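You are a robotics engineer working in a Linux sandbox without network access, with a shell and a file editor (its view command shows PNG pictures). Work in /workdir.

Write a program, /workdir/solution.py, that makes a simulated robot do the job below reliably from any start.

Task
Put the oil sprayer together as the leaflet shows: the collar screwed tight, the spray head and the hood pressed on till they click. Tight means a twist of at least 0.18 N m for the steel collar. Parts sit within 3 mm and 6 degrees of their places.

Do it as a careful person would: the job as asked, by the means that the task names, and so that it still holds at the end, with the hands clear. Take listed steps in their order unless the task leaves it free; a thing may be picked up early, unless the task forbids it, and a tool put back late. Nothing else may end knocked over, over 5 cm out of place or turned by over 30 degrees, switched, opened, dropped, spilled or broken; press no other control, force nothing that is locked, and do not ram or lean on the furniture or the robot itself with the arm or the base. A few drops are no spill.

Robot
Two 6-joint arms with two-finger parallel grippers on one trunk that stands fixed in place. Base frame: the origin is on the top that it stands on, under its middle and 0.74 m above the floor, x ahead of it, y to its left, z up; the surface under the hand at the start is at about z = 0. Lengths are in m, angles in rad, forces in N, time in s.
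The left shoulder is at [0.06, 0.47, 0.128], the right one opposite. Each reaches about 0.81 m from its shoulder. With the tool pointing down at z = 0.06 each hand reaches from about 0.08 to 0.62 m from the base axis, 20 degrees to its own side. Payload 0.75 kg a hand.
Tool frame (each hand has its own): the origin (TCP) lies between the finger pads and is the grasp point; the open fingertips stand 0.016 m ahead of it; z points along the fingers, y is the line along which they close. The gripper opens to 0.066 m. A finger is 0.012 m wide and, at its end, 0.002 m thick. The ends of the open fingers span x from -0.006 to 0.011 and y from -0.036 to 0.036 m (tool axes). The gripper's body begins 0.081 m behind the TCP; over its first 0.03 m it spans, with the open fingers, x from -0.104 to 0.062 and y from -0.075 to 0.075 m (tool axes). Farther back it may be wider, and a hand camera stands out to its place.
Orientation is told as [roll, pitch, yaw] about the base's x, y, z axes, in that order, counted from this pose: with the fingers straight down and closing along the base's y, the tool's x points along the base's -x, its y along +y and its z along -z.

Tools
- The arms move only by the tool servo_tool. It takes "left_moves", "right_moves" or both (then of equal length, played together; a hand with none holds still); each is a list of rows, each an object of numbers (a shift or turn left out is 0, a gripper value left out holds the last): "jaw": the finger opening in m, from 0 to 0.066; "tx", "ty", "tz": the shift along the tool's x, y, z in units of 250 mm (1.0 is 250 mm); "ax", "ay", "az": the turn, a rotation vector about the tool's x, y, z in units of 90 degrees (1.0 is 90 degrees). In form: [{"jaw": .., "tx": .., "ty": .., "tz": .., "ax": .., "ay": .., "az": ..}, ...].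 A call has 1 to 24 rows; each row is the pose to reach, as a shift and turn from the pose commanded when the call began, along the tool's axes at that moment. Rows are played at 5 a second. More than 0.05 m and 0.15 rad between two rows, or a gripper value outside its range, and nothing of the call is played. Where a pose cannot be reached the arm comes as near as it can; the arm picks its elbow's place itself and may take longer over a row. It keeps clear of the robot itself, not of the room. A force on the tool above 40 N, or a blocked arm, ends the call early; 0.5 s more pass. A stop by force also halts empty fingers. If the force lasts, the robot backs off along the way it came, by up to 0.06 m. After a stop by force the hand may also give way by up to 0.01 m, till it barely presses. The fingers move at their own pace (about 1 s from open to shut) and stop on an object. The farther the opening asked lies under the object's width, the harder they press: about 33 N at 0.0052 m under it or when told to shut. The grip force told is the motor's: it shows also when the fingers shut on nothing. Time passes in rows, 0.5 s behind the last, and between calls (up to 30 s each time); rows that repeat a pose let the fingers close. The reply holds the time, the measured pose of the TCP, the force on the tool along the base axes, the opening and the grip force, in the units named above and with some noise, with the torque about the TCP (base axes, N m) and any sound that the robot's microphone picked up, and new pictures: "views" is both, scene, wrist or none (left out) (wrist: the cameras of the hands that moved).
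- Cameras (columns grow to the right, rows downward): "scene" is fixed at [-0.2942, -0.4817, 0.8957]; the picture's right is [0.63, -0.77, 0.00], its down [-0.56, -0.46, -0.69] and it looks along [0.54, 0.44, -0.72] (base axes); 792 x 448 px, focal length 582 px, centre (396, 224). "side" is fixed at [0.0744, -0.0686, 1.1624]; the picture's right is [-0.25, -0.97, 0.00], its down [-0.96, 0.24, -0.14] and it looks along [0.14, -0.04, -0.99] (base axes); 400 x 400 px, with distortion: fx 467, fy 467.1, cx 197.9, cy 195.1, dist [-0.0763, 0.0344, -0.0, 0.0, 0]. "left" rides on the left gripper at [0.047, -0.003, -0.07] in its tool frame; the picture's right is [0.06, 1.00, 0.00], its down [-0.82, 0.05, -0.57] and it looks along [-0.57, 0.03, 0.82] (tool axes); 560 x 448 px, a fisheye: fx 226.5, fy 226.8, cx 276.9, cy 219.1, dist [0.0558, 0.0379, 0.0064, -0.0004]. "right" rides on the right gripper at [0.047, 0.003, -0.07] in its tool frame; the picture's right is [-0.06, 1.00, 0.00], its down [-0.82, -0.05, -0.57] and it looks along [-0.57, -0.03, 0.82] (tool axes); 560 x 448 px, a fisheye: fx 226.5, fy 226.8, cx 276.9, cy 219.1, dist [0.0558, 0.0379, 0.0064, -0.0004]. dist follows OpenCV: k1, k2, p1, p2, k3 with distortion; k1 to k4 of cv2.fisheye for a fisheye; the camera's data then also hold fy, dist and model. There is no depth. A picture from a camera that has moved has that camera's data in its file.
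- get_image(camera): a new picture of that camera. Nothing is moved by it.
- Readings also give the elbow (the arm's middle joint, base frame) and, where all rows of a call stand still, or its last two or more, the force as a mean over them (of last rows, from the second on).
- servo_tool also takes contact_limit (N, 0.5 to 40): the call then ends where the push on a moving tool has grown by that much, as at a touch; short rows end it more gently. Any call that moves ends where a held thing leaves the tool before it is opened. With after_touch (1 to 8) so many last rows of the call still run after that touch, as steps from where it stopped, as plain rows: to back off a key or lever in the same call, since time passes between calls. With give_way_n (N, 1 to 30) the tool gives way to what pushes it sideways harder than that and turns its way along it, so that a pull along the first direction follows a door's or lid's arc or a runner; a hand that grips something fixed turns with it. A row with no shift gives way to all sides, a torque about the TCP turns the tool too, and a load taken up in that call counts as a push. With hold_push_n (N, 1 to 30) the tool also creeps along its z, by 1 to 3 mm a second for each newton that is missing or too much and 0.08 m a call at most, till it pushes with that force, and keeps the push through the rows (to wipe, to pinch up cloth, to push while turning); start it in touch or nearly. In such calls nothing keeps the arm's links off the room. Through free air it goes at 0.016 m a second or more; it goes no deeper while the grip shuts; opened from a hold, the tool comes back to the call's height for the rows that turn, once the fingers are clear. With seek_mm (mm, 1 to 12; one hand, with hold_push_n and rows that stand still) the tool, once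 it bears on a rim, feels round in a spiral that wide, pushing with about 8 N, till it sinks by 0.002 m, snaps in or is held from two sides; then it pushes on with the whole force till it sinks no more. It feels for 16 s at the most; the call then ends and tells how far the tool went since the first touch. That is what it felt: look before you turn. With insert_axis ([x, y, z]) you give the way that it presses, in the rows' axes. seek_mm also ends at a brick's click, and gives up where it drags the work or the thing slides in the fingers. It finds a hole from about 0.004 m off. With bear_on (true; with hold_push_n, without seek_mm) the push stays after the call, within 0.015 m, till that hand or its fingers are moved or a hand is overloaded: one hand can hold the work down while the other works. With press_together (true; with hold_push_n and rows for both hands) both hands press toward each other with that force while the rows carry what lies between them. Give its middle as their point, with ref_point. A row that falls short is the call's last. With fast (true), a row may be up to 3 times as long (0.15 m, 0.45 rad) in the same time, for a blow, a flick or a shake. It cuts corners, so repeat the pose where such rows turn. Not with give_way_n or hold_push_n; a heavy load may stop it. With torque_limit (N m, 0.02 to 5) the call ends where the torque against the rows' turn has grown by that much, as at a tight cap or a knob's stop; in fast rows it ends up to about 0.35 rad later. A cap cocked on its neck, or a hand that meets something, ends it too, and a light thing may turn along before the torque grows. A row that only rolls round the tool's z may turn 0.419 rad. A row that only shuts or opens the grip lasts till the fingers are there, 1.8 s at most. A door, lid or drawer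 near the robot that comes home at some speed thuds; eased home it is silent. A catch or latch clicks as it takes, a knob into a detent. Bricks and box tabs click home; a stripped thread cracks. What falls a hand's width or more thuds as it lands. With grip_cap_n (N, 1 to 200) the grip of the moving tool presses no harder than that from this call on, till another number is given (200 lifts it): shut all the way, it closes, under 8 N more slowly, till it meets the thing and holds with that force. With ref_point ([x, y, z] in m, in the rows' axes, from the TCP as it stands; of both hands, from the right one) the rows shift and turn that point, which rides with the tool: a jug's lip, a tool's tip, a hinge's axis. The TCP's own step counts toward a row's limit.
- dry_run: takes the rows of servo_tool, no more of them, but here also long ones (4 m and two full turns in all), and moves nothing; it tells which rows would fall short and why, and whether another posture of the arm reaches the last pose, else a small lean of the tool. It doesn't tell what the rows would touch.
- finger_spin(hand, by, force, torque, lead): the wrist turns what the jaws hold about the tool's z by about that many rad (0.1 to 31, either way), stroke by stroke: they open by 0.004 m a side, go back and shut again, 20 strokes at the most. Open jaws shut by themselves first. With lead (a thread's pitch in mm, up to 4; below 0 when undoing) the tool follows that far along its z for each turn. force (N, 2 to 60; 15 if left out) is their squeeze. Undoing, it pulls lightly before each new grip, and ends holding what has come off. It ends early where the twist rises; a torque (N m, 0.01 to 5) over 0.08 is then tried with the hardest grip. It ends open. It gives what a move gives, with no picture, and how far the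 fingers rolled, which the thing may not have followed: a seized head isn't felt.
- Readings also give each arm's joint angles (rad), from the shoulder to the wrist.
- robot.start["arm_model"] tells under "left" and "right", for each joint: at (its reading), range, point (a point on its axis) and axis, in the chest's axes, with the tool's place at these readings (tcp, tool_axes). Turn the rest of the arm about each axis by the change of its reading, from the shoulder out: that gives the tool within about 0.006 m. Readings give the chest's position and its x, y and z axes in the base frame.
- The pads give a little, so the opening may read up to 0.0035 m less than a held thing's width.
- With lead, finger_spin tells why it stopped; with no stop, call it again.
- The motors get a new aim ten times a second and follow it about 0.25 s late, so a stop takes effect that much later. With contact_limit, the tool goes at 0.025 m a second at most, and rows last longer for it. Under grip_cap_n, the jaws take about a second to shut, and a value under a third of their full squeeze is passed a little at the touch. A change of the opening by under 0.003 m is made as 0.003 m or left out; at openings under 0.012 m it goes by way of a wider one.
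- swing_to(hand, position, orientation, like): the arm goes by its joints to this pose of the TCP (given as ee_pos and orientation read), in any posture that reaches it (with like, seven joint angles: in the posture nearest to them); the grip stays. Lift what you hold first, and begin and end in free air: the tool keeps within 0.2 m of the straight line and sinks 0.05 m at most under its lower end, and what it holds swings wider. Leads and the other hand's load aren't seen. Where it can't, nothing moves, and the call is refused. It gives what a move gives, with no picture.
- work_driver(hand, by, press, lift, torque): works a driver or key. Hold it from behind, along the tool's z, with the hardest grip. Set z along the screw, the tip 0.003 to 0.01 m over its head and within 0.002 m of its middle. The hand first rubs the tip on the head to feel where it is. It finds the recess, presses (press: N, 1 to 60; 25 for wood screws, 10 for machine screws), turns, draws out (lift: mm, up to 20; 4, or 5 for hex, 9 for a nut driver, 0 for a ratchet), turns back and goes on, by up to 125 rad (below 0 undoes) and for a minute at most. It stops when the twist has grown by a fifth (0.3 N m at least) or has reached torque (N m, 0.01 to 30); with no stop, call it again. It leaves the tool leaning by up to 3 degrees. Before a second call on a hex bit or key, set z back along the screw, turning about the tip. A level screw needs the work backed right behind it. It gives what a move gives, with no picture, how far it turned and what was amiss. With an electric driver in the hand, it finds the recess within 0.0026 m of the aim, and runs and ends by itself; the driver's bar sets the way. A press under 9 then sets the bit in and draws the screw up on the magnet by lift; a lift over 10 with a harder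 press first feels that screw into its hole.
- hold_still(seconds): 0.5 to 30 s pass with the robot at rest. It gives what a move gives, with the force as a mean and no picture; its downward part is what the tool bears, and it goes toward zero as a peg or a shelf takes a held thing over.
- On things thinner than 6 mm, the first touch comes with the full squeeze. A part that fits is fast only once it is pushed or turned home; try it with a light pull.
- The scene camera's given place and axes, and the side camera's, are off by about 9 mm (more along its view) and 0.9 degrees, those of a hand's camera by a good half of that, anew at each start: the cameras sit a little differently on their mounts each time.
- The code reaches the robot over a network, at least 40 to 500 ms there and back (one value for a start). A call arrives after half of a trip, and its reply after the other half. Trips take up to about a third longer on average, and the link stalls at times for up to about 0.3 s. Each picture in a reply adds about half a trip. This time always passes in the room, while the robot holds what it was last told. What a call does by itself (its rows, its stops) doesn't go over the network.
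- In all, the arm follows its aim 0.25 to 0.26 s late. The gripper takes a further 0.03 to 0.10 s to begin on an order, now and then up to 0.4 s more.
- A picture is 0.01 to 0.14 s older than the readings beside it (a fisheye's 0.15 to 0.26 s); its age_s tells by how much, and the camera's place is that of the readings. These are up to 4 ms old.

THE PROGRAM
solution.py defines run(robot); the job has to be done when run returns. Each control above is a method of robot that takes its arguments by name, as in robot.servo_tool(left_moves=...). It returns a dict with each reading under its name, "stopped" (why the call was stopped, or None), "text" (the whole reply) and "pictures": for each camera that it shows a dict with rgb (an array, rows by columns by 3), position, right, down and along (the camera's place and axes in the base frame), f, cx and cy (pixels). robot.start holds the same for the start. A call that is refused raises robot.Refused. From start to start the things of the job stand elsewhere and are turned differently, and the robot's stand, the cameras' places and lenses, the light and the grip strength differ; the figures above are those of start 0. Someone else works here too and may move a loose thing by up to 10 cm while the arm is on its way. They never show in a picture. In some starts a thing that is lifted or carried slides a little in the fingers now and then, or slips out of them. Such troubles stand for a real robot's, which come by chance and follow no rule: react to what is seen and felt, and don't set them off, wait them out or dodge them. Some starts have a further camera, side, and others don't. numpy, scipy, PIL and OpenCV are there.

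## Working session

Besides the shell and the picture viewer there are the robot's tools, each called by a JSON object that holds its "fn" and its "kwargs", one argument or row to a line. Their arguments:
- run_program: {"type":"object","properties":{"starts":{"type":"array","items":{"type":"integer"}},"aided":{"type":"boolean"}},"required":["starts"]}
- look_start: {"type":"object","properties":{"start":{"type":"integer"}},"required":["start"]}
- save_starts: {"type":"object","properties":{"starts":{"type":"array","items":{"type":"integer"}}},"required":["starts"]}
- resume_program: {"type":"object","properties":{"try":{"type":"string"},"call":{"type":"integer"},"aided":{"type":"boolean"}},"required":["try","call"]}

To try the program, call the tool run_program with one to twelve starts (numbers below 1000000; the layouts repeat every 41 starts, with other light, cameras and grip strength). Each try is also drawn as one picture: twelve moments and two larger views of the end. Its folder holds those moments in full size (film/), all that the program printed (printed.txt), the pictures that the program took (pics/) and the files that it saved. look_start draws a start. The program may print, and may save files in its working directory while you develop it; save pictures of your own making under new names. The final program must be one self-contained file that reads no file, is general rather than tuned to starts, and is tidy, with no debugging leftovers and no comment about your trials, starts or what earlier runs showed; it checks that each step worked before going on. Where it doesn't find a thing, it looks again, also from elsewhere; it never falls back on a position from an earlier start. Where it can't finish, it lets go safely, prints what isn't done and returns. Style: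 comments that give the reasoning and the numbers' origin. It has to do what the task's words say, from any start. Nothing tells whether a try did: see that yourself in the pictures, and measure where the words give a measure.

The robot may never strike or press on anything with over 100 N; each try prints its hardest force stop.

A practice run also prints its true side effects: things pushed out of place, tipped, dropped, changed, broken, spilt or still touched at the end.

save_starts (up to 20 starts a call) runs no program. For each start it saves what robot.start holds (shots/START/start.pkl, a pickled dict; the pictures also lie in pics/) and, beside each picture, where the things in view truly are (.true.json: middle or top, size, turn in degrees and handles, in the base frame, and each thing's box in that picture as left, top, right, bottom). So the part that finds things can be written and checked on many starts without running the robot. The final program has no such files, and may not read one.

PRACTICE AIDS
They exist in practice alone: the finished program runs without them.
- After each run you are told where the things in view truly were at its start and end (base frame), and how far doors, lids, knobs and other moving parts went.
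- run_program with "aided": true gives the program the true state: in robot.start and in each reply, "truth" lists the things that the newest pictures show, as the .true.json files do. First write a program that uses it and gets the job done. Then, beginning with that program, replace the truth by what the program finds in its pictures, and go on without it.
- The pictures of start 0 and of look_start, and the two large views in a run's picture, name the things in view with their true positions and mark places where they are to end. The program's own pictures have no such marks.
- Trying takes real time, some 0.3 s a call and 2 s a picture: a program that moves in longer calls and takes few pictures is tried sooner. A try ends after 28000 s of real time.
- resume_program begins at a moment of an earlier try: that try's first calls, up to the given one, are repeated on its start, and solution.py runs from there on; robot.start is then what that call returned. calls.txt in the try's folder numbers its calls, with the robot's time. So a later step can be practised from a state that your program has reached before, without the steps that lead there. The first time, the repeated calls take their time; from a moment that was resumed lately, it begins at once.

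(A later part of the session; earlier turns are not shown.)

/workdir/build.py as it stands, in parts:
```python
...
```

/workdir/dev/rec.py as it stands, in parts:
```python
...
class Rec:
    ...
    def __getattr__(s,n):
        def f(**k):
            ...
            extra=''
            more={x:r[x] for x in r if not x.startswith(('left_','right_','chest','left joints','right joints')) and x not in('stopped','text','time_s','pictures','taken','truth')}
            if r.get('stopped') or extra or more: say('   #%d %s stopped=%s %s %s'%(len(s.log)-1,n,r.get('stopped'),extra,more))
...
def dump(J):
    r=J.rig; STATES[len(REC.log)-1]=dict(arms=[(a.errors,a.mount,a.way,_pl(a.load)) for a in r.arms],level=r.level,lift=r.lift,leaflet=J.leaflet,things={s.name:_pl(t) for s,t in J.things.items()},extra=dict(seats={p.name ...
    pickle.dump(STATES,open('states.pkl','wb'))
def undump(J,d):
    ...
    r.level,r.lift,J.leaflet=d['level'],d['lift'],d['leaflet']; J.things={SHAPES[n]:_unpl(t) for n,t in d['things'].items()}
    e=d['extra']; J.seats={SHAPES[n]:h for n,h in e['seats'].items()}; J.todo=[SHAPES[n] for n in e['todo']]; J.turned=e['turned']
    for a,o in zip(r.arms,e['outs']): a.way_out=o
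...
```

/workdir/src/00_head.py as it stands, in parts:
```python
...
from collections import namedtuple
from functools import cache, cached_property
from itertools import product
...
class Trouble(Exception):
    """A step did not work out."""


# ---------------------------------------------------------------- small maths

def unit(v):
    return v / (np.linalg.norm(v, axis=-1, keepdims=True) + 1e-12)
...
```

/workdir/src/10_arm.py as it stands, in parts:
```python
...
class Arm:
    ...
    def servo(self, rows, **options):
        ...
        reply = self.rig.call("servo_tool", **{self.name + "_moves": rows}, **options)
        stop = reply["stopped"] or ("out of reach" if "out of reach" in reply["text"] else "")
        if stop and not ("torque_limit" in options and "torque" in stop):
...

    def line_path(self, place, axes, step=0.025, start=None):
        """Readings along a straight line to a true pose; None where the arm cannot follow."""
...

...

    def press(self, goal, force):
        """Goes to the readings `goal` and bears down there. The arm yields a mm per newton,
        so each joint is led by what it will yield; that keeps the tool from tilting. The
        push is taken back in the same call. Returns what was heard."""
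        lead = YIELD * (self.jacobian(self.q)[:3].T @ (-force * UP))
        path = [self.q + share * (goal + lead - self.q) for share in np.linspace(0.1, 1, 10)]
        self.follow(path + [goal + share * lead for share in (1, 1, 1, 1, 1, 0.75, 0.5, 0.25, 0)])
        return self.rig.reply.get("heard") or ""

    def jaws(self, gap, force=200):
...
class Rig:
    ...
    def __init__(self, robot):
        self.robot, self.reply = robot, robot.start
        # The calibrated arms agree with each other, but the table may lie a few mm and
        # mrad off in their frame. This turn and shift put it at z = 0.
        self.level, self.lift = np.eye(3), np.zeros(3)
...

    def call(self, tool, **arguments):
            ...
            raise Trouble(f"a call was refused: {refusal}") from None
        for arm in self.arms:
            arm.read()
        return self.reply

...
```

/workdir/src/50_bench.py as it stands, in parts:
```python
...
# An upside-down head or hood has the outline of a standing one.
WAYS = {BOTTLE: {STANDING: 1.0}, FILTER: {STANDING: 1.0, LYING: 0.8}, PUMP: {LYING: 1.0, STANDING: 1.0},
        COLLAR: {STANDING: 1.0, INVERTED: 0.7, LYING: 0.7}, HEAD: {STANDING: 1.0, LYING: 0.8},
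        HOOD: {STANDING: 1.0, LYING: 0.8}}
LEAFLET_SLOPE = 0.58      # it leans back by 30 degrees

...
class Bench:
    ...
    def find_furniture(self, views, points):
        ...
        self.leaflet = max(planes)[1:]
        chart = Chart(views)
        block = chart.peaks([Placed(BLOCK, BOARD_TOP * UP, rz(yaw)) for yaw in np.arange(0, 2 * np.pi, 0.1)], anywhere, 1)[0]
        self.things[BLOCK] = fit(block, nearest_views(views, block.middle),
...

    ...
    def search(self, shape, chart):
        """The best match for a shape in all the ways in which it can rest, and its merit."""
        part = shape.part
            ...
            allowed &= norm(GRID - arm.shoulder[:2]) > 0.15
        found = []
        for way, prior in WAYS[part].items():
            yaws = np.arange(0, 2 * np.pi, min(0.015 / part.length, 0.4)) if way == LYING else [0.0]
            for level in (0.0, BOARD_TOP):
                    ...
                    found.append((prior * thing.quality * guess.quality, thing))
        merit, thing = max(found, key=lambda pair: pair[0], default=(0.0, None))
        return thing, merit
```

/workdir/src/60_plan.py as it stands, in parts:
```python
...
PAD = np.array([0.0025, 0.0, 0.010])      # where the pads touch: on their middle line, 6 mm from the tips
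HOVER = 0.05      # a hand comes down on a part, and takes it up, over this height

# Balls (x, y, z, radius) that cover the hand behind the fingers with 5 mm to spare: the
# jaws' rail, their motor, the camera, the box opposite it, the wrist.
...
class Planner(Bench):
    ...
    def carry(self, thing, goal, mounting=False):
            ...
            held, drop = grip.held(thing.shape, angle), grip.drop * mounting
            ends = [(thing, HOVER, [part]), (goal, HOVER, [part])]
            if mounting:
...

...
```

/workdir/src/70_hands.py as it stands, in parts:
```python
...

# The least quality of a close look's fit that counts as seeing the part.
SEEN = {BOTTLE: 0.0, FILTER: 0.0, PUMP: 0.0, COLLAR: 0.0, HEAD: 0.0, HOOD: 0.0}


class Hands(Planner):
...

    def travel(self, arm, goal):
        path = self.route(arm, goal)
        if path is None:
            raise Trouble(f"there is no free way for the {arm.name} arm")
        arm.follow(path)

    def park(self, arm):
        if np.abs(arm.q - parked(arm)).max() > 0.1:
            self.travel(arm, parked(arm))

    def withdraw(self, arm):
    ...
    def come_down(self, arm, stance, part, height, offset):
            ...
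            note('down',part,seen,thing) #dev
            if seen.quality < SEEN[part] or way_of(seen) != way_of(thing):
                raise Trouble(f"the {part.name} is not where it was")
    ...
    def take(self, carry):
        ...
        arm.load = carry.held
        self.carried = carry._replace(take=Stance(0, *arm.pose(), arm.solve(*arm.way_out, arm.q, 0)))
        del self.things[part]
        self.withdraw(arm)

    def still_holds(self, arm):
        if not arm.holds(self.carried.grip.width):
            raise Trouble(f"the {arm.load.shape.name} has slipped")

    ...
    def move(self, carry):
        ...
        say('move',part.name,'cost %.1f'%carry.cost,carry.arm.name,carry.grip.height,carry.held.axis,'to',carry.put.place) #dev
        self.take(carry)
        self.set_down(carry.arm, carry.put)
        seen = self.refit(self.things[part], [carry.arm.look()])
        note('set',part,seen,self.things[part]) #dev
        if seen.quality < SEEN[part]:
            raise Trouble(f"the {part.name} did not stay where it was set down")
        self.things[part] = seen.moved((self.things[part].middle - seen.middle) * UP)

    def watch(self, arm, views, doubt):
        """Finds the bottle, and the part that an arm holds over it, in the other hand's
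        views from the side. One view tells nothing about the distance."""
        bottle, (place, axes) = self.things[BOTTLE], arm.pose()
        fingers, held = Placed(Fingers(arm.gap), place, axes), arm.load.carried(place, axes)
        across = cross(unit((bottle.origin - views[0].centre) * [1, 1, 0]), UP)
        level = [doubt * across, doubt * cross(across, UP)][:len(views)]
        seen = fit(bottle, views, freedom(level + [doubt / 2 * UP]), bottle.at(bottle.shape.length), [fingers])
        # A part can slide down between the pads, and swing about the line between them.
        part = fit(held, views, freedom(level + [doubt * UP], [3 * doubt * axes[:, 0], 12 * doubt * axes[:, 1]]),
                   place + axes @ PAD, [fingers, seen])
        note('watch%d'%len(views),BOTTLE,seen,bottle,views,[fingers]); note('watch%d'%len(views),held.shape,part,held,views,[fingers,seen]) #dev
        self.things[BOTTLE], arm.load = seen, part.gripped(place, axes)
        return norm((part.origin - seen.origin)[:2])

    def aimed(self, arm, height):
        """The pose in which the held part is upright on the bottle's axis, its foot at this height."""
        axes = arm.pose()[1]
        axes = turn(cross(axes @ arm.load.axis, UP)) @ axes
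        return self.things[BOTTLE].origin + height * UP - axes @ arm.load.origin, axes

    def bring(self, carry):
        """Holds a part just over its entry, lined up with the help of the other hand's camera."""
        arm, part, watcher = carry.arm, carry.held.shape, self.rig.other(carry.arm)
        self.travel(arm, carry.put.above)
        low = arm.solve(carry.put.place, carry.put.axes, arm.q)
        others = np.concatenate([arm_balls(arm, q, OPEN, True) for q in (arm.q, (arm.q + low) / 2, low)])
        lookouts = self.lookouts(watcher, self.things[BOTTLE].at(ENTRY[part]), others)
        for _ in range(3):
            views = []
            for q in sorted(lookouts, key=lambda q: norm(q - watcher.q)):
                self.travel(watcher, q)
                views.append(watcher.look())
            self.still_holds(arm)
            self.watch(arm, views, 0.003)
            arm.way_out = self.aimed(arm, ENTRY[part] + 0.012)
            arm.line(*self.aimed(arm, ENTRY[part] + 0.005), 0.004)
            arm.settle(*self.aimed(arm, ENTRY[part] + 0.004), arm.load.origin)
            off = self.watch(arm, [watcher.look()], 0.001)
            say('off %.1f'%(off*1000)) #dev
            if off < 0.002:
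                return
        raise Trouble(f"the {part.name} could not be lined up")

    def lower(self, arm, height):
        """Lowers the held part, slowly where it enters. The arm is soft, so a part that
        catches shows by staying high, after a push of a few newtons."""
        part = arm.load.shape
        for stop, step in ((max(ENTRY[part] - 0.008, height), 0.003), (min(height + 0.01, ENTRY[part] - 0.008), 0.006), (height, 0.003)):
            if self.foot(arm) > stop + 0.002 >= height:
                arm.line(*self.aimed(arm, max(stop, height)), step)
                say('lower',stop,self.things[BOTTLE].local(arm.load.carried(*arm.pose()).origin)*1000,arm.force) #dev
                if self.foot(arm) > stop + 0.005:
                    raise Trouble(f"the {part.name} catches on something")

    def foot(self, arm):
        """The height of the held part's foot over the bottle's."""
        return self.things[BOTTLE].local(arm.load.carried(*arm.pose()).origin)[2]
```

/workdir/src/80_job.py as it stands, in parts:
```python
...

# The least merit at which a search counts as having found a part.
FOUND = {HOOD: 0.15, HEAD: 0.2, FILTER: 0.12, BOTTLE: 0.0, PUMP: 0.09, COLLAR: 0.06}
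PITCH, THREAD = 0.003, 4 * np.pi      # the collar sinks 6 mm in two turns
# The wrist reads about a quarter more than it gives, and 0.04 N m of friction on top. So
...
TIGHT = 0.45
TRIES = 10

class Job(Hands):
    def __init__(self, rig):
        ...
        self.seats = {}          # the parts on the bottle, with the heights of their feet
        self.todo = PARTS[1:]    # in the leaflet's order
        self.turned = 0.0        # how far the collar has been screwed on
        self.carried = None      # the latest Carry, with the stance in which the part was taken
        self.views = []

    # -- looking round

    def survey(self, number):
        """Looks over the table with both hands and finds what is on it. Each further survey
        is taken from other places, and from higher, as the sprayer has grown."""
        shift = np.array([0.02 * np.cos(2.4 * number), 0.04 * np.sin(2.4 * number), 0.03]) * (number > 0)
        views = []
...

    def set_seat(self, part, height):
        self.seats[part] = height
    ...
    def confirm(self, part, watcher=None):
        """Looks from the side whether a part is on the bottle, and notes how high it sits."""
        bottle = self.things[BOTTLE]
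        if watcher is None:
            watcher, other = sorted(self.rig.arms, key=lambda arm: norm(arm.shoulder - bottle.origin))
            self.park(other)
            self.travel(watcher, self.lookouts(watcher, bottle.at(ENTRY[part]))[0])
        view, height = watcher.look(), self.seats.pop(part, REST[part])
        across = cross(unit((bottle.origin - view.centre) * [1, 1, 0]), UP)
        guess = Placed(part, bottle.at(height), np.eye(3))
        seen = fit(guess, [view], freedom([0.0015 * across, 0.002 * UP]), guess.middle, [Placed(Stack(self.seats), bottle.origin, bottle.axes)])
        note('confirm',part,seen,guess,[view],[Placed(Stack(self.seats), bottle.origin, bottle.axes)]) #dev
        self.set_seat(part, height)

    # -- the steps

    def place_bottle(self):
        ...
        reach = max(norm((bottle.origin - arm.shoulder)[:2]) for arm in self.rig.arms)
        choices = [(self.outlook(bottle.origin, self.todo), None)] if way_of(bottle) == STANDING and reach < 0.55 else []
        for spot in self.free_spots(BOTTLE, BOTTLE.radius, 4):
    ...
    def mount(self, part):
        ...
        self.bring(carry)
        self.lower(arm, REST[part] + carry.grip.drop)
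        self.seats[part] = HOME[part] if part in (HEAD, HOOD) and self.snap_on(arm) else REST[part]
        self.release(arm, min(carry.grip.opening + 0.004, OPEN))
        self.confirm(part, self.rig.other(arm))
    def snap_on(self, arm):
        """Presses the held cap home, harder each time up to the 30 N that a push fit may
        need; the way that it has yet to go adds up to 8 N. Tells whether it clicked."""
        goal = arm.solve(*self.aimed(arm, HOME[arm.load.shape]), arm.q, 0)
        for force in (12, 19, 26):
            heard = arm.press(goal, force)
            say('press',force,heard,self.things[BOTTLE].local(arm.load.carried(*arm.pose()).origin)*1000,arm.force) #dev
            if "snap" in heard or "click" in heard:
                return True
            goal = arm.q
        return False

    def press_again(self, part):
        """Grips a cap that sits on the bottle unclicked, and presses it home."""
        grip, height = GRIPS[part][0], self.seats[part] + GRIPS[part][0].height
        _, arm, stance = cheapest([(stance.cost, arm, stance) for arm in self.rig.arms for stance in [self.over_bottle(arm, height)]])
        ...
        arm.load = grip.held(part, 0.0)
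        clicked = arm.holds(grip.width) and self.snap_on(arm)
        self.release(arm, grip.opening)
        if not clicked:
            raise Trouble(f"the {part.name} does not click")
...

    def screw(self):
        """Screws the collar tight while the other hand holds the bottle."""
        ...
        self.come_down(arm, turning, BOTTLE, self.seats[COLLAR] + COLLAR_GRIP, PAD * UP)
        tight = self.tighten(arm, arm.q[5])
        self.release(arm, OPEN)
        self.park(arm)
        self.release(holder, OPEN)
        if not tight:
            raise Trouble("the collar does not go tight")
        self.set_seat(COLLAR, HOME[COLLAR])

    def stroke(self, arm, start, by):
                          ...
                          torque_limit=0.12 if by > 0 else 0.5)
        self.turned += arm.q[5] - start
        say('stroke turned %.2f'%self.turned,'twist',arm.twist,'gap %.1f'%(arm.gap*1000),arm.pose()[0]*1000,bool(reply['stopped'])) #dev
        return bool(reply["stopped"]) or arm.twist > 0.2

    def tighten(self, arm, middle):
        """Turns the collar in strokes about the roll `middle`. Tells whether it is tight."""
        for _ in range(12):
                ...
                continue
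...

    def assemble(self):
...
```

```bash
cd /workdir && python3 - <<'E'
p='src/00_head.py'; t=open(p).read()
t=t.replace('''    """A step did not work out."""
''','''    """A step did not work out."""


class FellShort(Trouble):
    """An arm could not take a pose from the posture that it was in."""
''')
open(p,'w').write(t)

p='src/10_arm.py'; t=open(p).read()
old=t[t.index('        stop = reply["stopped"] or ("out of reach"'):t.index("    def line_path")]
t=t.replace(old,'''        stop = reply["stopped"] or ""
        if "left the tool" in stop:
            self.load = None
        if stop and not ("torque_limit" in options and "torque" in stop):
            raise Trouble(f"the {self.name} arm was {stop.split(';')[0]}")
        if "out of reach" in reply["text"]:
            raise FellShort(f"the {self.name} arm fell short")
        return reply

''')
t=t.replace('''push is taken back in the same call. Returns what was heard."""''','''push is taken back in the same call."""''')
t=t.replace('''        return self.rig.reply.get("heard") or ""\n''','')
t=t.replace('''        self.robot, self.reply = robot, robot.start
''','''        self.robot, self.reply = robot, robot.start
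        self.heard = ""      # the sounds since this was last emptied
''')
t=t.replace('''        for arm in self.arms:
            arm.read()
        return self.reply''','''        self.heard += self.reply.get("heard") or ""
        for arm in self.arms:
            arm.read()
        return self.reply''')
open(p,'w').write(t)

p='src/70_hands.py'; t=open(p).read()
t=t.replace('''# The least quality of a close look's fit that counts as seeing the part.
SEEN = {BOTTLE: 0.0, FILTER: 0.0, PUMP: 0.0, COLLAR: 0.0, HEAD: 0.0, HOOD: 0.0}
''','''# The least quality of a close look's fit that counts as seeing a part. The faintest part,
# the glass bottle, gives about 0.15; bare wood gives up to 0.05.
SEEN = 0.09
''')
t=t.replace("SEEN[part]","SEEN")
old=t[t.index("    def travel"):t.index("    def park")]
t=t.replace(old,'''    def travel(self, arm, goal):
        """Where a route straightens the wrist, the arm may stop short; it goes on from there."""
        for _ in range(3):
            path = self.route(arm, goal)
            if path is not None:
                with suppress(FellShort):
                    return arm.follow(path)
        raise Trouble(f"there is no free way for the {arm.name} arm")

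''')
old=t[t.index("    def watch"):t.index("    def aimed")]
t=t.replace(old,'''    def sight(self, watcher, others=()):
        """A view of the bottle from the side, and the level direction across it. The camera's
        place is uncertain by some mm, so it is set by where the bottle shows."""
        view, bottle = watcher.look(), self.things[BOTTLE]
        across = cross(unit((bottle.origin - view.centre) * [1, 1, 0]), UP)
        seen = fit(bottle, [view], freedom([0.003 * across, 0.003 * UP]), bottle.at(bottle.shape.length), others)
        note('sight',BOTTLE,seen,bottle,[view],others) #dev
        view.centre = view.centre + bottle.origin - seen.origin
        return view, across, seen.quality

    def watch(self, arm, lookouts, doubt):
        """Finds the part that an arm holds over the bottle, in the other hand's views from
        one or two lookouts. One view tells nothing about the distance."""
        watcher, sights = self.rig.other(arm), []
        for q in lookouts:
            self.travel(watcher, q)
            place, axes = arm.pose()
            fingers = Placed(Fingers(arm.gap), place, axes)
            sights.append(self.sight(watcher, [fingers]))
        self.still_holds(arm)
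        views, (across, *_), _ = zip(*sights)
        level = [doubt * across, doubt * cross(across, UP)][:len(views)]
        # A part can slide down between the pads, and swing about the line between them.
        held = arm.load.carried(place, axes)
        seen = fit(held, views, freedom(level + [doubt * UP], [3 * doubt * axes[:, 0], 12 * doubt * axes[:, 1]]),
                   place + axes @ PAD, [fingers, self.things[BOTTLE]])
        note('watch%d'%len(views),held.shape,seen,held,views,[fingers,self.things[BOTTLE]]) #dev
        arm.load = seen.gripped(place, axes)
        return norm((seen.origin - self.things[BOTTLE].origin)[:2])

''')
old=t[t.index("        low = arm.solve(carry.put.place"):t.index("            say('off %.1f'")]
t=t.replace(old,'''        bottle = self.things[BOTTLE]
        seen = fit(bottle, [arm.look()], freedom(0.003 * np.eye(3)[:2]), bottle.middle, [arm.load.carried(*arm.pose())])
        note('over',BOTTLE,seen,bottle,None,[arm.load.carried(*arm.pose())]) #dev
        low = arm.solve(carry.put.place, carry.put.axes, arm.q)
        others = np.concatenate([arm_balls(arm, q, OPEN, True) for q in (arm.q, (arm.q + low) / 2, low)])
        lookouts = self.lookouts(watcher, bottle.at(ENTRY[part]), others)
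        for _ in range(3):
            lookouts.sort(key=lambda q: norm(q - watcher.q))
            self.watch(arm, lookouts, 0.003)
            arm.way_out = self.aimed(arm, ENTRY[part] + 0.012)
            arm.line(*self.aimed(arm, ENTRY[part] + 0.005), 0.004)
            arm.settle(*self.aimed(arm, ENTRY[part] + 0.004), arm.load.origin)
            off = self.watch(arm, lookouts[1:], 0.001)
''')
t=t.replace('''        """Where a route straightens the wrist, the arm may stop short; it goes on from there."""
        for _ in range(3):
''','''        """Where a route straightens the wrist, the arm may stop short; it goes on from there."""
        for _ in range(3):
            if np.abs(goal - arm.q).max() < 0.02:
                return
''')
t=t.replace('''        if np.abs(arm.q - parked(arm)).max() > 0.1:
            self.travel(arm, parked(arm))''','''        self.travel(arm, parked(arm))''')
open(p,'w').write(t)

p='src/00_head.py'; t=open(p).read()
t=t.replace("from functools","from contextlib import suppress\nfrom functools")
open(p,'w').write(t)

p='src/80_job.py'; t=open(p).read()
old=t[t.index("        view, height = watcher.look()"):t.index("    # -- the steps")]
t=t.replace(old,'''        view, across, _ = self.sight(watcher)
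        # It is looked for between where it rests by its weight and where it is home.
        guess = Placed(part, bottle.at((REST[part] + HOME[part]) / 2), np.eye(3))
        seen = fit(guess, [view], freedom([0.001 * across, 0.003 * UP]), guess.middle, [bottle])
        note('confirm',part,seen,Placed(part,bottle.at(HOME[part]),np.eye(3)),[view],[bottle]) #dev
        height = bottle.local(seen.origin)[2]
        clicked = "snap" in self.rig.heard or "click" in self.rig.heard
        home = part in (HEAD, HOOD) and (clicked or height < HOME[part] + 0.002)
        self.set_seat(part, HOME[part] if home else REST[part])

''')
t=t.replace('''        self.lower(arm, REST[part] + carry.grip.drop)
        self.seats[part] = HOME[part] if part in (HEAD, HOOD) and self.snap_on(arm) else REST[part]
''','''        self.rig.heard = ""
        self.lower(arm, REST[part] + carry.grip.drop)
        if part in (HEAD, HOOD):
            self.snap_on(arm)
''')
old=t[t.index("        for force in (12, 19, 26):"):t.index("    def press_again")]
t=t.replace(old,'''        for force in (12, 19, 26):
            if self.clicked():
                return
            arm.press(goal, force)
            say('press',force,self.rig.heard,self.things[BOTTLE].local(arm.load.carried(*arm.pose()).origin)*1000,arm.force) #dev
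            goal = arm.q

    def clicked(self):
        return "snap" in self.rig.heard or "click" in self.rig.heard

''')
t=t.replace('''        clicked = "snap" in self.rig.heard or "click" in self.rig.heard
''','').replace("(clicked or height","(self.clicked() or height")
t=t.replace(" Tells whether it clicked.","")
t=t.replace('''        clicked = arm.holds(grip.width) and self.snap_on(arm)
        self.release(arm, grip.opening)
        if not clicked:''','''        self.rig.heard = ""
        if arm.holds(grip.width):
            self.snap_on(arm)
        self.release(arm, grip.opening)
        if not self.clicked():''')
t=t.replace("if way_of(bottle) == STANDING and reach < 0.55 else []","if way_of(bottle) == STANDING and reach < 0.57 else []")
old=t[t.index("        for _ in range(12):\n            if not self.stroke"):t.index("    def assemble")]
t=t.replace(old,'''        for _ in range(20):
            before = self.turned
            if not self.stroke(arm, middle - STROKE / 2, STROKE):
                continue
            if self.turned > THREAD - 2:
                # With the full grip, each small step adds up to 0.1 N m.
                for _ in range(16):
                    arm.servo([row(swing=0.025 * UP)] * 2, grip_cap_n=200)
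                    say('twist',arm.twist) #dev
                    if arm.twist > TIGHT:
                        return True
            elif self.turned < before + 0.3:
                # It binds before the thread's end even in a new grip, so it is cocked: undo it.
                for _ in range(int(self.turned / STROKE) + 2):
                    self.stroke(arm, middle + STROKE / 2, -STROKE)
                self.turned = 0.0
        return False

''')
t=t.replace('''        self.turned += arm.q[5] - start
''','''        self.turned += arm.q[5] - start
        self.set_seat(COLLAR, REST[COLLAR] - PITCH * np.clip(self.turned, 0, THREAD - 0.5) / (2 * np.pi))
''')
t=t.replace("FILTER: 0.12, BOTTLE: 0.0, PUMP: 0.09","FILTER: 0.12, BOTTLE: 0.0, PUMP: 0.07")
open(p,'w').write(t)
E
grep -n "def confirm" -A22 src/80_job.py; python3 build.py dev/rec.py dev/main.py
```

```text
59:    def confirm(self, part, watcher=None):
60-        """Looks from the side whether a part is on the bottle, and notes how high it sits."""
61-        bottle = self.things[BOTTLE]
62-        if watcher is None:
63-            watcher, other = sorted(self.rig.arms, key=lambda arm: norm(arm.shoulder - bottle.origin))
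64-            self.park(other)
65-            self.travel(watcher, self.lookouts(watcher, bottle.at(ENTRY[part]))[0])
66-        view, across, _ = self.sight(watcher)
67-        # It is looked for between where it rests by its weight and where it is home.
68-        guess = Placed(part, bottle.at((REST[part] + HOME[part]) / 2), np.eye(3))
69-        seen = fit(guess, [view], freedom([0.001 * across, 0.003 * UP]), guess.middle, [bottle])
70-        note('confirm',part,seen,Placed(part,bottle.at(HOME[part]),np.eye(3)),[view],[bottle]) #dev
71-        height = bottle.local(seen.origin)[2]
72-        home = part in (HEAD, HOOD) and (self.clicked() or height < HOME[part] + 0.002)
73-        self.set_seat(part, HOME[part] if home else REST[part])
74-
75-    # -- the steps
76-
77-    def place_bottle(self):
78-        """Moves the bottle to where both hands can work on it, unless it is well placed."""
79-        bottle = self.things[BOTTLE]
80-        reach = max(norm((bottle.origin - arm.shoulder)[:2]) for arm in self.rig.arms)
81-        choices = [(self.outlook(bottle.origin, self.todo), None)] if way_of(bottle) == STANDING and reach < 0.57 else []
```

```bash
cd /workdir/dev; cat > c6.py <<'E'
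from c1 import *
for s in map(int,sys.argv[2:]):
    rig,views,J=state(sys.argv[1],s,999); o=[]
    for i,(kk,tag,name,seen,was,others,n) in enumerate(J.notes):
        if tag=='confirm':
            part=R.SHAPES[name]; b=unpl(others[0]); v=[v for v in views if v.k<=kk][-1]
            def test(v,oth):
                guess=Placed(part,b.at((REST[part]+HOME[part])/2),np.eye(3))
                across=cross(unit((b.origin-v.centre)*[1,1,0]),UP); F=freedom([0.003*across,0.003*UP])
                f=fit(b,[v],F,b.at(b.shape.length),oth+[guess]); v.centre=v.centre+b.origin-f.origin
                g=fit(guess,[v],freedom([0.001*across,0.003*UP]),guess.middle,oth+[b])
                # the same with and without
                w=Placed(Stack({**b.shape.seats,part:b.local(g.origin)[2]}),b.origin,b.axes)
                qq=[fit(x,[v],freedom([0.001*across,0.001*UP]),b.at(b.shape.length),oth).quality for x in (w,b)]
                return '%.2f %4.1f (%.2f %.2f)'%(g.quality,1000*(b.local(g.origin)[2]-HOME[part]),*qq)
            w=J.notes[i-1]; v0=[v for v in views if v.k<=w[0]][-1]
            print(s,name[:4],test(v,[]),' absent ',test(v0,[unpl(w[5][0]),unpl(w[3])]))
E
python3 c6.py 022 100 101 102 > a.txt & python3 c6.py 022 103 104 105 > b.txt; wait; cat a.txt b.txt | sort -k2,2 -s
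```

```text
100 coll 0.17  5.8 (0.18 0.04)  absent  0.04 -3.2 (0.09 0.18)
101 coll 0.19  7.8 (0.15 0.05)  absent  0.01 -1.6 (0.06 0.16)
102 coll 0.17  6.1 (0.17 0.04)  absent  0.03  3.6 (0.09 0.19)
103 coll 0.14  5.9 (0.13 0.04)  absent  0.04  3.9 (0.08 0.17)
104 coll 0.16  5.0 (0.16 0.05)  absent  0.05  4.8 (0.05 0.17)
105 coll 0.16  6.3 (0.16 0.09)  absent  0.04 -4.0 (0.12 0.15)
100 filt 0.17  7.2 (0.15 0.16)  absent  0.09 -2.0 (0.13 0.14)
101 filt 0.18 -1.5 (0.16 0.18)  absent  0.07  0.0 (0.12 0.13)
102 filt 0.15 -1.8 (0.20 0.19)  absent  0.07 -2.7 (0.14 0.18)
103 filt 0.16  0.0 (0.18 0.20)  absent  0.12  0.0 (0.17 0.20)
104 filt 0.16 -1.5 (0.15 0.15)  absent  0.03 -1.9 (0.10 0.12)
105 filt 0.28 -0.3 (0.22 0.19)  absent  0.17 -1.9 (0.16 0.14)
100 hood 0.22  2.6 (0.21 0.06)  absent  0.18 -1.1 (0.20 0.15)
101 hood 0.23 -0.5 (0.22 0.11)  absent  0.06 -0.9 (0.18 0.19)
102 hood 0.22  1.3 (0.26 0.07)  absent  0.10  0.6 (0.12 0.14)
103 hood 0.16  0.9 (0.22 0.14)  absent  0.15  0.9 (0.17 0.20)
104 hood 0.20  0.2 (0.21 0.05)  absent  0.22 -0.7 (0.14 0.14)
105 hood 0.18  0.8 (0.14 0.07)  absent  0.10  2.1 (0.10 0.11)
100 pump 0.23  0.1 (0.15 0.13)  absent  0.12 -1.8 (0.14 0.18)
101 pump 0.19 -1.5 (0.18 0.16)  absent  0.10 -2.2 (0.13 0.13)
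102 pump 0.20 -1.1 (0.19 0.14)  absent  0.14 -2.5 (0.15 0.15)
103 pump 0.18  0.3 (0.15 0.16)  absent  0.09 -2.6 (0.15 0.18)
104 pump 0.30 -1.9 (0.23 0.17)  absent  0.18 -2.1 (0.17 0.17)
105 pump 0.20 -0.0 (0.16 0.10)  absent  0.10 -2.3 (0.14 0.16)
100 spra 0.21  4.1 (0.18 0.15)  absent  0.10  2.5 (0.13 0.14)
101 spra 0.22 -0.1 (0.17 0.13)  absent  0.18 11.5 (0.14 0.13)
102 spra 0.16 -0.2 (0.16 0.15)  absent  0.07 -5.4 (0.15 0.17)
103 spra 0.23 -0.4 (0.18 0.14)  absent  0.16 -6.0 (0.14 0.14)
104 spra 0.29  0.6 (0.16 0.11)  absent  0.16 11.7 (0.15 0.12)
105 spra 0.18  4.4 (0.21 0.20)  absent  0.19 10.2 (0.21 0.20)
```

```bash
cd /workdir/dev; cat > c7.py <<'E'
from c1 import *
for s,lo,hi,n in ((100,133,175,2),(103,100,143,1),(103,287,327,4),(102,331,373,4),(105,207,247,3),(101,0,46,0),(104,0,46,0),(102,47,86,0)):
    rig,views,J=state('022',s,hi); vs=[v for v in views if lo<=v.k<=hi]; b=J.things[BOTTLE] if BOTTLE in J.things else None
    o=[]
    for m in (n-1,n):
        if m<0: continue
        part=PARTS[1+m]; rest=Placed(Stack({p:HOME[p] for p in PARTS[1:1+m]}),b.origin,b.axes)
        g=Placed(part,b.at(HOME[part]),np.eye(3)); nv=nearest_views(vs,g.middle)
        f=fit(g,nv,freedom(np.diag([0.001,0.001,0.003])),g.middle,[rest])
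        o.append('%s %s %.2f dz %.1f'%(part.name[:4],'present' if m<n else 'absent',f.quality,1000*(f.origin-g.origin)[2]))
    print(s,*o,sep=' | ')
E
python3 c7.py
```

```text
100 | pump present 0.28 dz 0.0 | coll absent 0.02 dz -8.7
103 | filt present 0.27 dz 0.5 | pump absent 0.19 dz -2.3
103 | spra present 0.22 dz -0.2 | hood absent -0.01 dz 1.4
102 | spra present 0.21 dz 0.1 | hood absent 0.05 dz -8.4
105 | coll present 0.16 dz 0.1 | spra absent 0.05 dz -1.0
101 | filt absent 0.15 dz -1.2
104 | filt absent 0.12 dz -2.8
102 | filt absent 0.09 dz -0.6
```

```bash
cd /workdir/dev; sed -i 's/g.middle,\[rest\])/g.middle,[rest,rest.moved(0.005*UP)])/; s/0.001,0.001,0.003/0.001,0.001,0.0015/' c7.py; python3 c7.py; sed -i 's/guess=Placed(part,b.at((REST\[part\]+HOME\[part\])\/2),np.eye(3))/guess=Placed(part,b.at(REST[part] if part is COLLAR else HOME[part]),np.eye(3))/; s/g=fit(guess,\[v\],freedom(\[0.001\*across,0.003\*UP\]),guess.middle,oth+\[b\])/g=fit(guess,[v],freedom([0.001*across,0.0015*UP]),guess.middle,oth+[b,b.moved(0.005*UP)])/' c6.py; python3 c6.py 022 100 101 102 > a.txt & python3 c6.py 022 103 104 105 > b.txt; wait; cat a.txt b.txt | sort -k2,2 -s | sed 's/([^)]*)//g'
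```

```text
100 | pump present 0.14 dz -1.3 | coll absent -0.04 dz -0.3
103 | filt present 0.27 dz 0.5 | pump absent 0.12 dz -1.9
103 | spra present 0.22 dz -0.2 | hood absent 0.01 dz -0.3
102 | spra present 0.21 dz 0.1 | hood absent 0.03 dz -2.4
105 | coll present 0.18 dz 0.1 | spra absent 0.05 dz -0.1
101 | filt absent 0.15 dz -1.1
104 | filt absent 0.11 dz -1.3
102 | filt absent 0.09 dz -0.5
100 coll 0.18  5.1   absent  0.04  4.2 
101 coll 0.20  6.4   absent  0.01  6.0 
102 coll 0.18  6.3   absent  0.02  3.8 
103 coll 0.16  4.8   absent  0.03  5.7 
104 coll 0.17  5.2   absent  0.05  4.9 
105 coll 0.17  5.4   absent  0.04  3.4 
100 filt 0.15 -2.0   absent  0.09 -2.0 
101 filt 0.18 -1.5   absent  0.07  0.0 
102 filt 0.16 -1.8   absent  0.10 -2.8 
103 filt 0.16  0.0   absent  0.12  0.0 
104 filt 0.16 -1.5   absent  0.03 -1.9 
105 filt 0.28 -0.2   absent  0.17 -1.9 
100 hood 0.28  0.4   absent  0.27  1.1 
101 hood 0.23 -0.7   absent  0.12  1.5 
102 hood 0.20  1.3   absent  0.08  2.1 
103 hood 0.16  0.8   absent  0.15  0.8 
104 hood 0.21 -0.5   absent  0.20 -1.0 
105 hood 0.13 -0.4   absent  0.09  0.1 
100 pump 0.24  0.0   absent  0.11 -1.9 
101 pump 0.20 -1.5   absent  0.10 -1.9 
102 pump 0.22 -0.8   absent  0.12 -2.3 
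103 pump 0.21 -0.1   absent  0.08 -0.1 
104 pump 0.33 -1.9   absent  0.13 -2.0 
105 pump 0.21 -0.2   absent  0.11 -2.2 
100 spra 0.19  0.9   absent  0.15 -4.3 
101 spra 0.22  0.0   absent  0.03 -2.1 
102 spra 0.16 -0.3   absent  0.05 -2.9 
103 spra 0.23 -0.3   absent  0.09 -2.6 
104 spra 0.29  0.7   absent  0.05  0.6 
105 spra 0.17  1.1   absent  0.06 -1.4 
```

```bash
cd /workdir/dev; cat > c8.py <<'E'
from c1 import *
from b1 import full
prog.WAYS[BOTTLE][LYING]=1.0
def test(J,vs,name):
    J.things={s:t for s,t in J.things.items() if s in (BOARD,BLOCK)}; ch=Chart(vs)
    for p in (HOOD,HEAD,FILTER): J.things[p]=J.search(p,ch)[0]
    old=J.refit; L=[]
    def rf(g,v):
        r=old(g,v); L.append((way_of(g),g.quality*r.quality,g.quality,r.quality,r.middle)); return r
    J.refit=rf; J.search(Stack({}),ch); J.refit=old
    st=sorted([l for l in L if l[0]==STANDING],key=lambda l:-l[1]); ly=sorted([l for l in L if l[0]==LYING],key=lambda l:-l[1])
    print(name,*['%s %.3f (%.2f %.2f)'%(l[0][:2],*l[1:4]) for l in (st[0],st[1],ly[0])],flush=True)
if sys.argv[1]=='a':
    for s in range(100,106):
        rig,views,J=state('022',s,46); test(J,views[:20],s)
    for s in SURV[:3]:
        rig,views,J=full('010_start%d'%s); test(J,views[:20],s)
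else:
    for s in SURV[3:]:
        rig,views,J=full('010_start%d'%s); test(J,views[:20],s)
E
python3 c8.py a > a.txt & python3 c8.py b > b.txt; wait; cat a.txt b.txt; cat > c7.py <<'E'
from c1 import *
for s,lo,hi in ((103,100,143),(101,0,46),(104,0,46),(102,47,86),(100,0,46),(105,0,46)):
    rig,views,J=state('022',s,hi); vs=[v for v in views if lo<=v.k<=hi]; b=J.things[BOTTLE]
    g=Placed(FILTER,b.at(HOME[FILTER]),np.eye(3)); print(s,hollow(g,vs),hollow(g,nearest_views(vs,g.middle)))
E
python3 c7.py
```

```text
100 st 0.057 (0.45 0.13) st 0.003 (0.17 0.02) ly 0.046 (0.36 0.13)
101 st 0.085 (0.46 0.18) st 0.005 (0.12 0.04) ly 0.037 (0.36 0.10)
102 st 0.052 (0.42 0.12) st 0.008 (0.19 0.04) ly 0.069 (0.34 0.20)
103 st 0.077 (0.44 0.17) st 0.004 (0.18 0.02) ly 0.058 (0.39 0.15)
104 st 0.066 (0.42 0.16) st 0.005 (0.14 0.03) ly 0.044 (0.32 0.14)
105 st 0.057 (0.40 0.14) st 0.006 (0.17 0.04) ly 0.051 (0.34 0.15)
0 st 0.046 (0.38 0.12) st 0.005 (0.19 0.02) ly 0.037 (0.39 0.10)
1 st 0.052 (0.38 0.14) st 0.004 (0.11 0.03) ly 0.051 (0.43 0.12)
6 st 0.054 (0.40 0.14) st 0.004 (0.17 0.03) ly 0.033 (0.36 0.09)
9 st 0.025 (0.27 0.09) st 0.005 (0.13 0.04) ly 0.073 (0.36 0.20)
10 st 0.052 (0.38 0.14) st 0.004 (0.11 0.03) ly 0.051 (0.43 0.12)
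14 st 0.048 (0.34 0.14) st 0.006 (0.10 0.06) ly 0.050 (0.39 0.13)
15 st 0.044 (0.35 0.13) st 0.005 (0.12 0.04) ly 0.043 (0.36 0.12)
26 st 0.065 (0.41 0.16) st 0.004 (0.11 0.03) ly 0.067 (0.40 0.17)
27 st 0.088 (0.47 0.19) st 0.003 (0.11 0.03) ly 0.045 (0.38 0.12)
28 st 0.053 (0.44 0.12) st 0.003 (0.14 0.02) ly 0.049 (0.39 0.13)
34 st 0.081 (0.45 0.18) st 0.002 (0.15 0.01) ly 0.051 (0.38 0.13)
38 st 0.054 (0.37 0.15) st 0.004 (0.21 0.02) ly 0.129 (0.46 0.28)
103 -12.080753375699423 -10.601241675215773
101 1.7493433042127344 1.0590141087269598
104 1.4979711225658785 0.8053051851379545
102 1.8590426882468898 0.8594957726785404
100 1.5656098924956112 0.5359823587958774
105 0.6437548945138005 0.15596184304710908
```

```bash
cd /workdir && python3 - <<'E'
p='src/50_bench.py'; t=open(p).read()
old=t[t.index("WAYS = {"):t.index("LEAFLET_SLOPE = ")]
t=t.replace(old,'''WAYS = {BOTTLE: {STANDING: 1.0, LYING: 1.0}, FILTER: {STANDING: 1.0, LYING: 0.8}, PUMP: {LYING: 1.0, STANDING: 1.0},
        COLLAR: {STANDING: 1.0, INVERTED: 0.7, LYING: 0.7}, HEAD: {STANDING: 1.0, LYING: 0.8},
        HOOD: {STANDING: 1.0, LYING: 0.8}}
# The least merit at which a search counts as having found a part: about half of what the
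# part itself gives. The plainest parts come first, so that they are not taken for the others.
FOUND = {HOOD: 0.15, HEAD: 0.2, FILTER: 0.12, BOTTLE: 0.015, PUMP: 0.07, COLLAR: 0.06}
''')
t=t.replace('''        found = []
        for way, prior in WAYS[part].items():
''','''        found = [(0.0, None)]
        for way, prior in WAYS[part].items():
            # The board's edges pass for a lying glass, so that is the last resort.
            if part is BOTTLE and max(merit for merit, _ in found) > FOUND[BOTTLE]:
                break
''')
t=t.replace('''        merit, thing = max(found, key=lambda pair: pair[0], default=(0.0, None))
        return thing, merit''','''        merit, thing = max(found, key=lambda pair: pair[0])
        say('search',part.name,'merit %.3f'%merit,thing and (way_of(thing),thing.middle,round(float(thing.quality),2))) #dev
        return thing if merit > FOUND[part] else None''')
t=t.replace('''"""The best match for a shape in all the ways in which it can rest, and its merit."""''','''"""The best match for a shape in all the ways in which it can rest; None if it is poor."""''')
open(p,'w').write(t)

p='src/60_plan.py'; t=open(p).read()
t=t.replace('''HOVER = 0.05      # a hand comes down on a part, and takes it up, over this height
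''','''HOVER = 0.05      # a hand comes down on a part, and takes it up, over this height
LOW = 0.02        # the bottle is carried lower, as it is of glass
''')
t=t.replace("ends = [(thing, HOVER, [part]), (goal, HOVER, [part])]","ends = [(thing, HOVER, [part]), (goal, LOW if part is BOTTLE else HOVER, [part])]")
open(p,'w').write(t)

p='src/70_hands.py'; t=open(p).read()
t=t.replace('''        self.carried = carry._replace(take=Stance(0, *arm.pose(), arm.solve(*arm.way_out, arm.q, 0)))
        del self.things[part]
''','''        self.carried = carry._replace(take=Stance(0, *arm.pose(), carry.take.above))
        del self.things[part]
        if part is BOTTLE:
            arm.way_out = arm.way_out[0] - (HOVER - LOW) * UP, arm.way_out[1]
''')
t=t.replace('''        if not arm.holds(self.carried.grip.width):
            raise Trouble(f"the {arm.load.shape.name} has slipped")''','''        if not arm.holds(self.carried.grip.width):
            raise Trouble(f"the {self.carried.held.shape.name} has slipped")''')
old=t[t.index("    def bring"):t.index("    def foot")]
t=t.replace(old,'''    def bring(self, carry):
        """Takes the held part over the bottle. Returns the lookouts for the other hand."""
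        arm, bottle = carry.arm, self.things[BOTTLE]
        self.travel(arm, carry.put.above)
        view, held = arm.look(), arm.load.carried(*arm.pose())
        seen = fit(bottle, [view], freedom(0.003 * np.eye(3)[:2]), bottle.middle, [held])
        note('over',BOTTLE,seen,bottle,None,[held]) #dev
        path = arm.line_path(carry.put.place, carry.put.axes, 0.04) or []
        others = np.concatenate([arm_balls(arm, q, OPEN, True) for q in [arm.q] + path])
        return self.lookouts(self.rig.other(arm), bottle.at(ENTRY[held.shape]), others)

    def line_up(self, arm, lookouts):
        """Holds a part just over its entry. Tells whether it is seen within 2 mm of the
        bottle's axis, which is the play of the filter tube in the neck."""
        entry = ENTRY[arm.load.shape]
        lookouts = sorted(lookouts, key=lambda q: norm(q - self.rig.other(arm).q))
        self.watch(arm, lookouts, 0.003)
        arm.way_out = self.aimed(arm, entry + 0.012)
        arm.line(*self.aimed(arm, entry + 0.005), 0.004)
        arm.settle(*self.aimed(arm, entry + 0.004), arm.load.origin)
        off = self.watch(arm, lookouts[1:], 0.001)
        say('off %.1f'%(off*1000)) #dev
        return off < 0.002

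    def lower(self, arm, height):
        """Lowers the held part, slowly where it enters, and tells whether it got there. The
        arm is soft, so a part that catches stays high, after a push of a few newtons."""
        inside = ENTRY[arm.load.shape] - 0.008
        for stop, step in ((max(inside, height), 0.003), (min(inside, height + 0.01), 0.006), (height, 0.003)):
            if self.foot(arm) - 0.002 > stop >= height:
                arm.line(*self.aimed(arm, stop), step)
                say('lower %.3f'%stop,np.round(self.things[BOTTLE].local(arm.load.carried(*arm.pose()).origin)*1000,1),arm.force) #dev
                if self.foot(arm) > stop + 0.005:
                    return False
        return True

''')
open(p,'w').write(t)

p='src/80_job.py'; t=open(p).read()
t=t.replace(t[t.index("# The least merit at which"):t.index("PITCH, THREAD")],"")
t=t.replace('''        self.todo = PARTS[1:]    # in the leaflet's order
''','')
t=t.replace('''        self.views = []

''','''        self.views = []

    @property
    def todo(self):
        """The parts that are not home yet, in the leaflet's order."""
        return [part for part in PARTS[1:] if self.seats.get(part) != HOME[part]]

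''')
old=t[t.index("        chart = Chart(views)\n"):t.index("    def set_seat")]
t=t.replace(old,'''        part, chart = self.todo[0], Chart(views)
        # A part that only rested on the bottle may have come off.
        if not (part is COLLAR and self.turned > STROKE):
            self.seats.pop(part, None)
        for shape in FOUND:
            thing = shape not in self.seats and self.search(Stack(self.seats) if shape is BOTTLE else shape, chart)
            if thing:
                self.things[shape] = thing
        # The part that is next may have fallen into its place. The filter tube's dark bore
        # would show; the other parts are felt for later.
        if number and BOTTLE in self.things and part not in (*self.things, *self.seats):
            if part is not FILTER or hollow(Placed(FILTER, self.things[BOTTLE].at(HOME[FILTER]), np.eye(3)), views) < -3:
                self.set_seat(part, REST[part] + 0.001 * (part is PUMP))
        for shape in PARTS:
            if shape not in (*self.things, *self.seats):
                raise Trouble(f"the {shape.name} was not found")

''')
old=t[t.index("    def confirm"):t.index("    # -- the steps")]
t=t.replace(old,"")
old=t[t.index("        self.take(carry)\n        self.bring(carry)"):t.index("    def screw(self)")]
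t=t.replace(old,'''        self.take(carry)
        lookouts = self.bring(carry)
        for _ in range(4):
            self.rig.heard = ""
            if self.line_up(arm, lookouts) and self.lower(arm, REST[part] + carry.grip.drop):
                home = part in (HEAD, HOOD) and self.snap_on(arm)
                if self.foot(arm) < ENTRY[part] - 0.002 or home:
                    break
            arm.line(*arm.way_out, 0.006)
        else:
            raise Trouble(f"the {part.name} does not go in")
        self.still_holds(arm)
        self.set_seat(part, HOME[part] if home else REST[part])
        self.release(arm, min(carry.grip.opening + 0.004, OPEN))
        if self.sight(self.rig.other(arm))[2] < SEEN:
            raise Trouble(f"the bottle is not seen with the {part.name} on it")

    def snap_on(self, arm):
        """Presses the held cap home, harder each time up to the 30 N that a push fit may
        need; the way that it has yet to go adds up to 8 N. Tells whether it is home."""
        part = arm.load.shape
        for force in (12, 19, 26):
            arm.press(*self.aimed(arm, HOME[part]), force)
            say('press',force,self.rig.heard,np.round(self.things[BOTTLE].local(arm.load.carried(*arm.pose()).origin)*1000,1),arm.force) #dev
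            if "snap" in self.rig.heard or "click" in self.rig.heard:
                return True
            if self.foot(arm) > ENTRY[part] - 0.001:
                return False
        return self.foot(arm) < HOME[part] + 0.0015

    def push_home(self, part):
        """Grips a part that should be sitting on the bottle, and presses it home."""
        grip, height = GRIPS[part][0], self.seats[part] + GRIPS[part][0].height
        _, arm, stance = cheapest([(stance.cost, arm, stance) for arm in self.rig.arms for stance in [self.over_bottle(arm, height)]])
        if stance.cost == np.inf:
            raise Trouble(f"the {part.name} cannot be reached")
        self.park(self.rig.other(arm))
        arm.jaws(grip.opening)
        self.come_down(arm, stance, BOTTLE, height, PAD)
        arm.jaws(0.0)
        if not arm.holds(grip.width):
            raise Trouble(f"the {part.name} is not on the bottle")
        arm.load, self.rig.heard = grip.held(part, 0.0), ""
        self.carried = Carry(0, arm, grip, arm.load)
        if part is PUMP or self.snap_on(arm):
            self.set_seat(part, HOME[part])
        self.release(arm, grip.opening)
        if part in self.todo:
            raise Trouble(f"the {part.name} does not click")

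''')
t=t.replace('''        tight = self.tighten(arm, arm.q[5])
        self.release(arm, OPEN)
        self.park(arm)
        self.release(holder, OPEN)
        if not tight:
            raise Trouble("the collar does not go tight")
        self.set_seat(COLLAR, HOME[COLLAR])
''','''        self.tighten(arm, arm.q[5])
        self.set_seat(COLLAR, HOME[COLLAR])
        self.release(arm, OPEN)
        self.park(arm)
        self.release(holder, OPEN)
''')
t=t.replace("about the roll `middle`. Tells whether it is tight.","about the roll `middle`, until it is tight.")
t=t.replace('''                    if arm.twist > TIGHT:
                        return True''','''                    if arm.twist > TIGHT:
                        return''')
t=t.replace('''                self.turned = 0.0
        return False
''','''                self.turned = 0.0
        raise Trouble("the collar does not go tight")
''')
old=t[t.index("        while self.todo:\n"):]
t=t.replace(old,'''        for part in self.todo:
            dump(self) #dev
            if part not in self.seats:
                self.mount(part)
            dump(self) #dev
            if part is COLLAR:
                self.screw()
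            elif part in self.todo:
                self.push_home(part)

    def clear_hands(self):
        """Empties both hands and parks them. A part that has entered its place is let go
        there; any other is put back where it was taken."""
        for arm in sorted(self.rig.arms, key=lambda arm: -arm.pose()[0][2]):
            part = arm.load and arm.holds(self.carried.grip.width) and arm.load.shape.part
            if part and part not in self.seats and not (arm.way_out and self.entered(arm)):
                self.withdraw(arm)
                self.park(self.rig.other(arm))
                self.set_down(arm, self.carried.take)
            elif arm.way_out or arm.load:
                self.release(arm, min(max(arm.gap, self.carried.grip.width if self.carried else 0) + 0.014, OPEN))
            self.park(arm)

    def entered(self, arm):
        part = arm.load.shape
        return part in ENTRY and self.foot(arm) < ENTRY[part] - 0.006 and self.off_axis(arm) < 0.005


def run(robot):
    job = Job(Rig(robot))
    for number in range(TRIES):
        try:
            if number:
                job.clear_hands()
            # The last two tries only serve to let go safely.
            if job.todo and number < TRIES - 2:
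                job.survey(number)
                dump(job) #dev
                job.assemble()
                job.clear_hands()
            break
        except Trouble as trouble:
            say('TROUBLE',trouble); dump(job) #dev
            print(f"Trouble: {trouble}.")
    print(f"Not done: {', '.join(part.name for part in job.todo)}." if job.todo else "The oil sprayer is put together.")
''')
t=t.replace("TRIES = 10","TRIES = 12")
open(p,'w').write(t)

p='src/70_hands.py'; t=open(p).read()
t=t.replace("        return norm((seen.origin - self.things[BOTTLE].origin)[:2])\n","")
t=t.replace('''        off = self.watch(arm, lookouts[1:], 0.001)
        say('off %.1f'%(off*1000)) #dev
        return off < 0.002''','''        self.watch(arm, lookouts[1:], 0.001)
        say('off %.1f'%(self.off_axis(arm)*1000)) #dev
        return self.off_axis(arm) < 0.002''')
t+='''
    def off_axis(self, arm):
        return norm(self.things[BOTTLE].local(arm.load.carried(*arm.pose()).origin)[:2])
'''
open(p,'w').write(t)

p='src/10_arm.py'; t=open(p).read()
t=t.replace("def press(self, goal, force):","def press(self, place, axes, force):").replace('"""Goes to the readings `goal` and bears down there.','"""Goes to a pose and bears down there.')
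t=t.replace('''        lead = YIELD *''','''        goal = self.line_path(place, axes)[-1]
        lead = YIELD *''')
open(p,'w').write(t)
p='dev/rec.py'; t=open(p).read()
t=t.replace("todo=[p.name for p in J.todo],","").replace(" J.todo=[SHAPES[n] for n in e['todo']];","")
t=t.replace("more={x:r[x] for x in r if not x.startswith(('left_',","more={x:r[x] for x in r if not x.startswith(('stopped','left_',")
open(p,'w').write(t)
E
grep -n "line_path" src/*.py
```

```text
src/10_arm.py:163:    def line_path(self, place, axes, step=0.025, start=None):
src/10_arm.py:187:        path = self.line_path(place, axes, step)
src/10_arm.py:215:        goal = self.line_path(place, axes)[-1]
src/70_hands.py:145:        path = arm.line_path(carry.put.place, carry.put.axes, 0.04) or []
```

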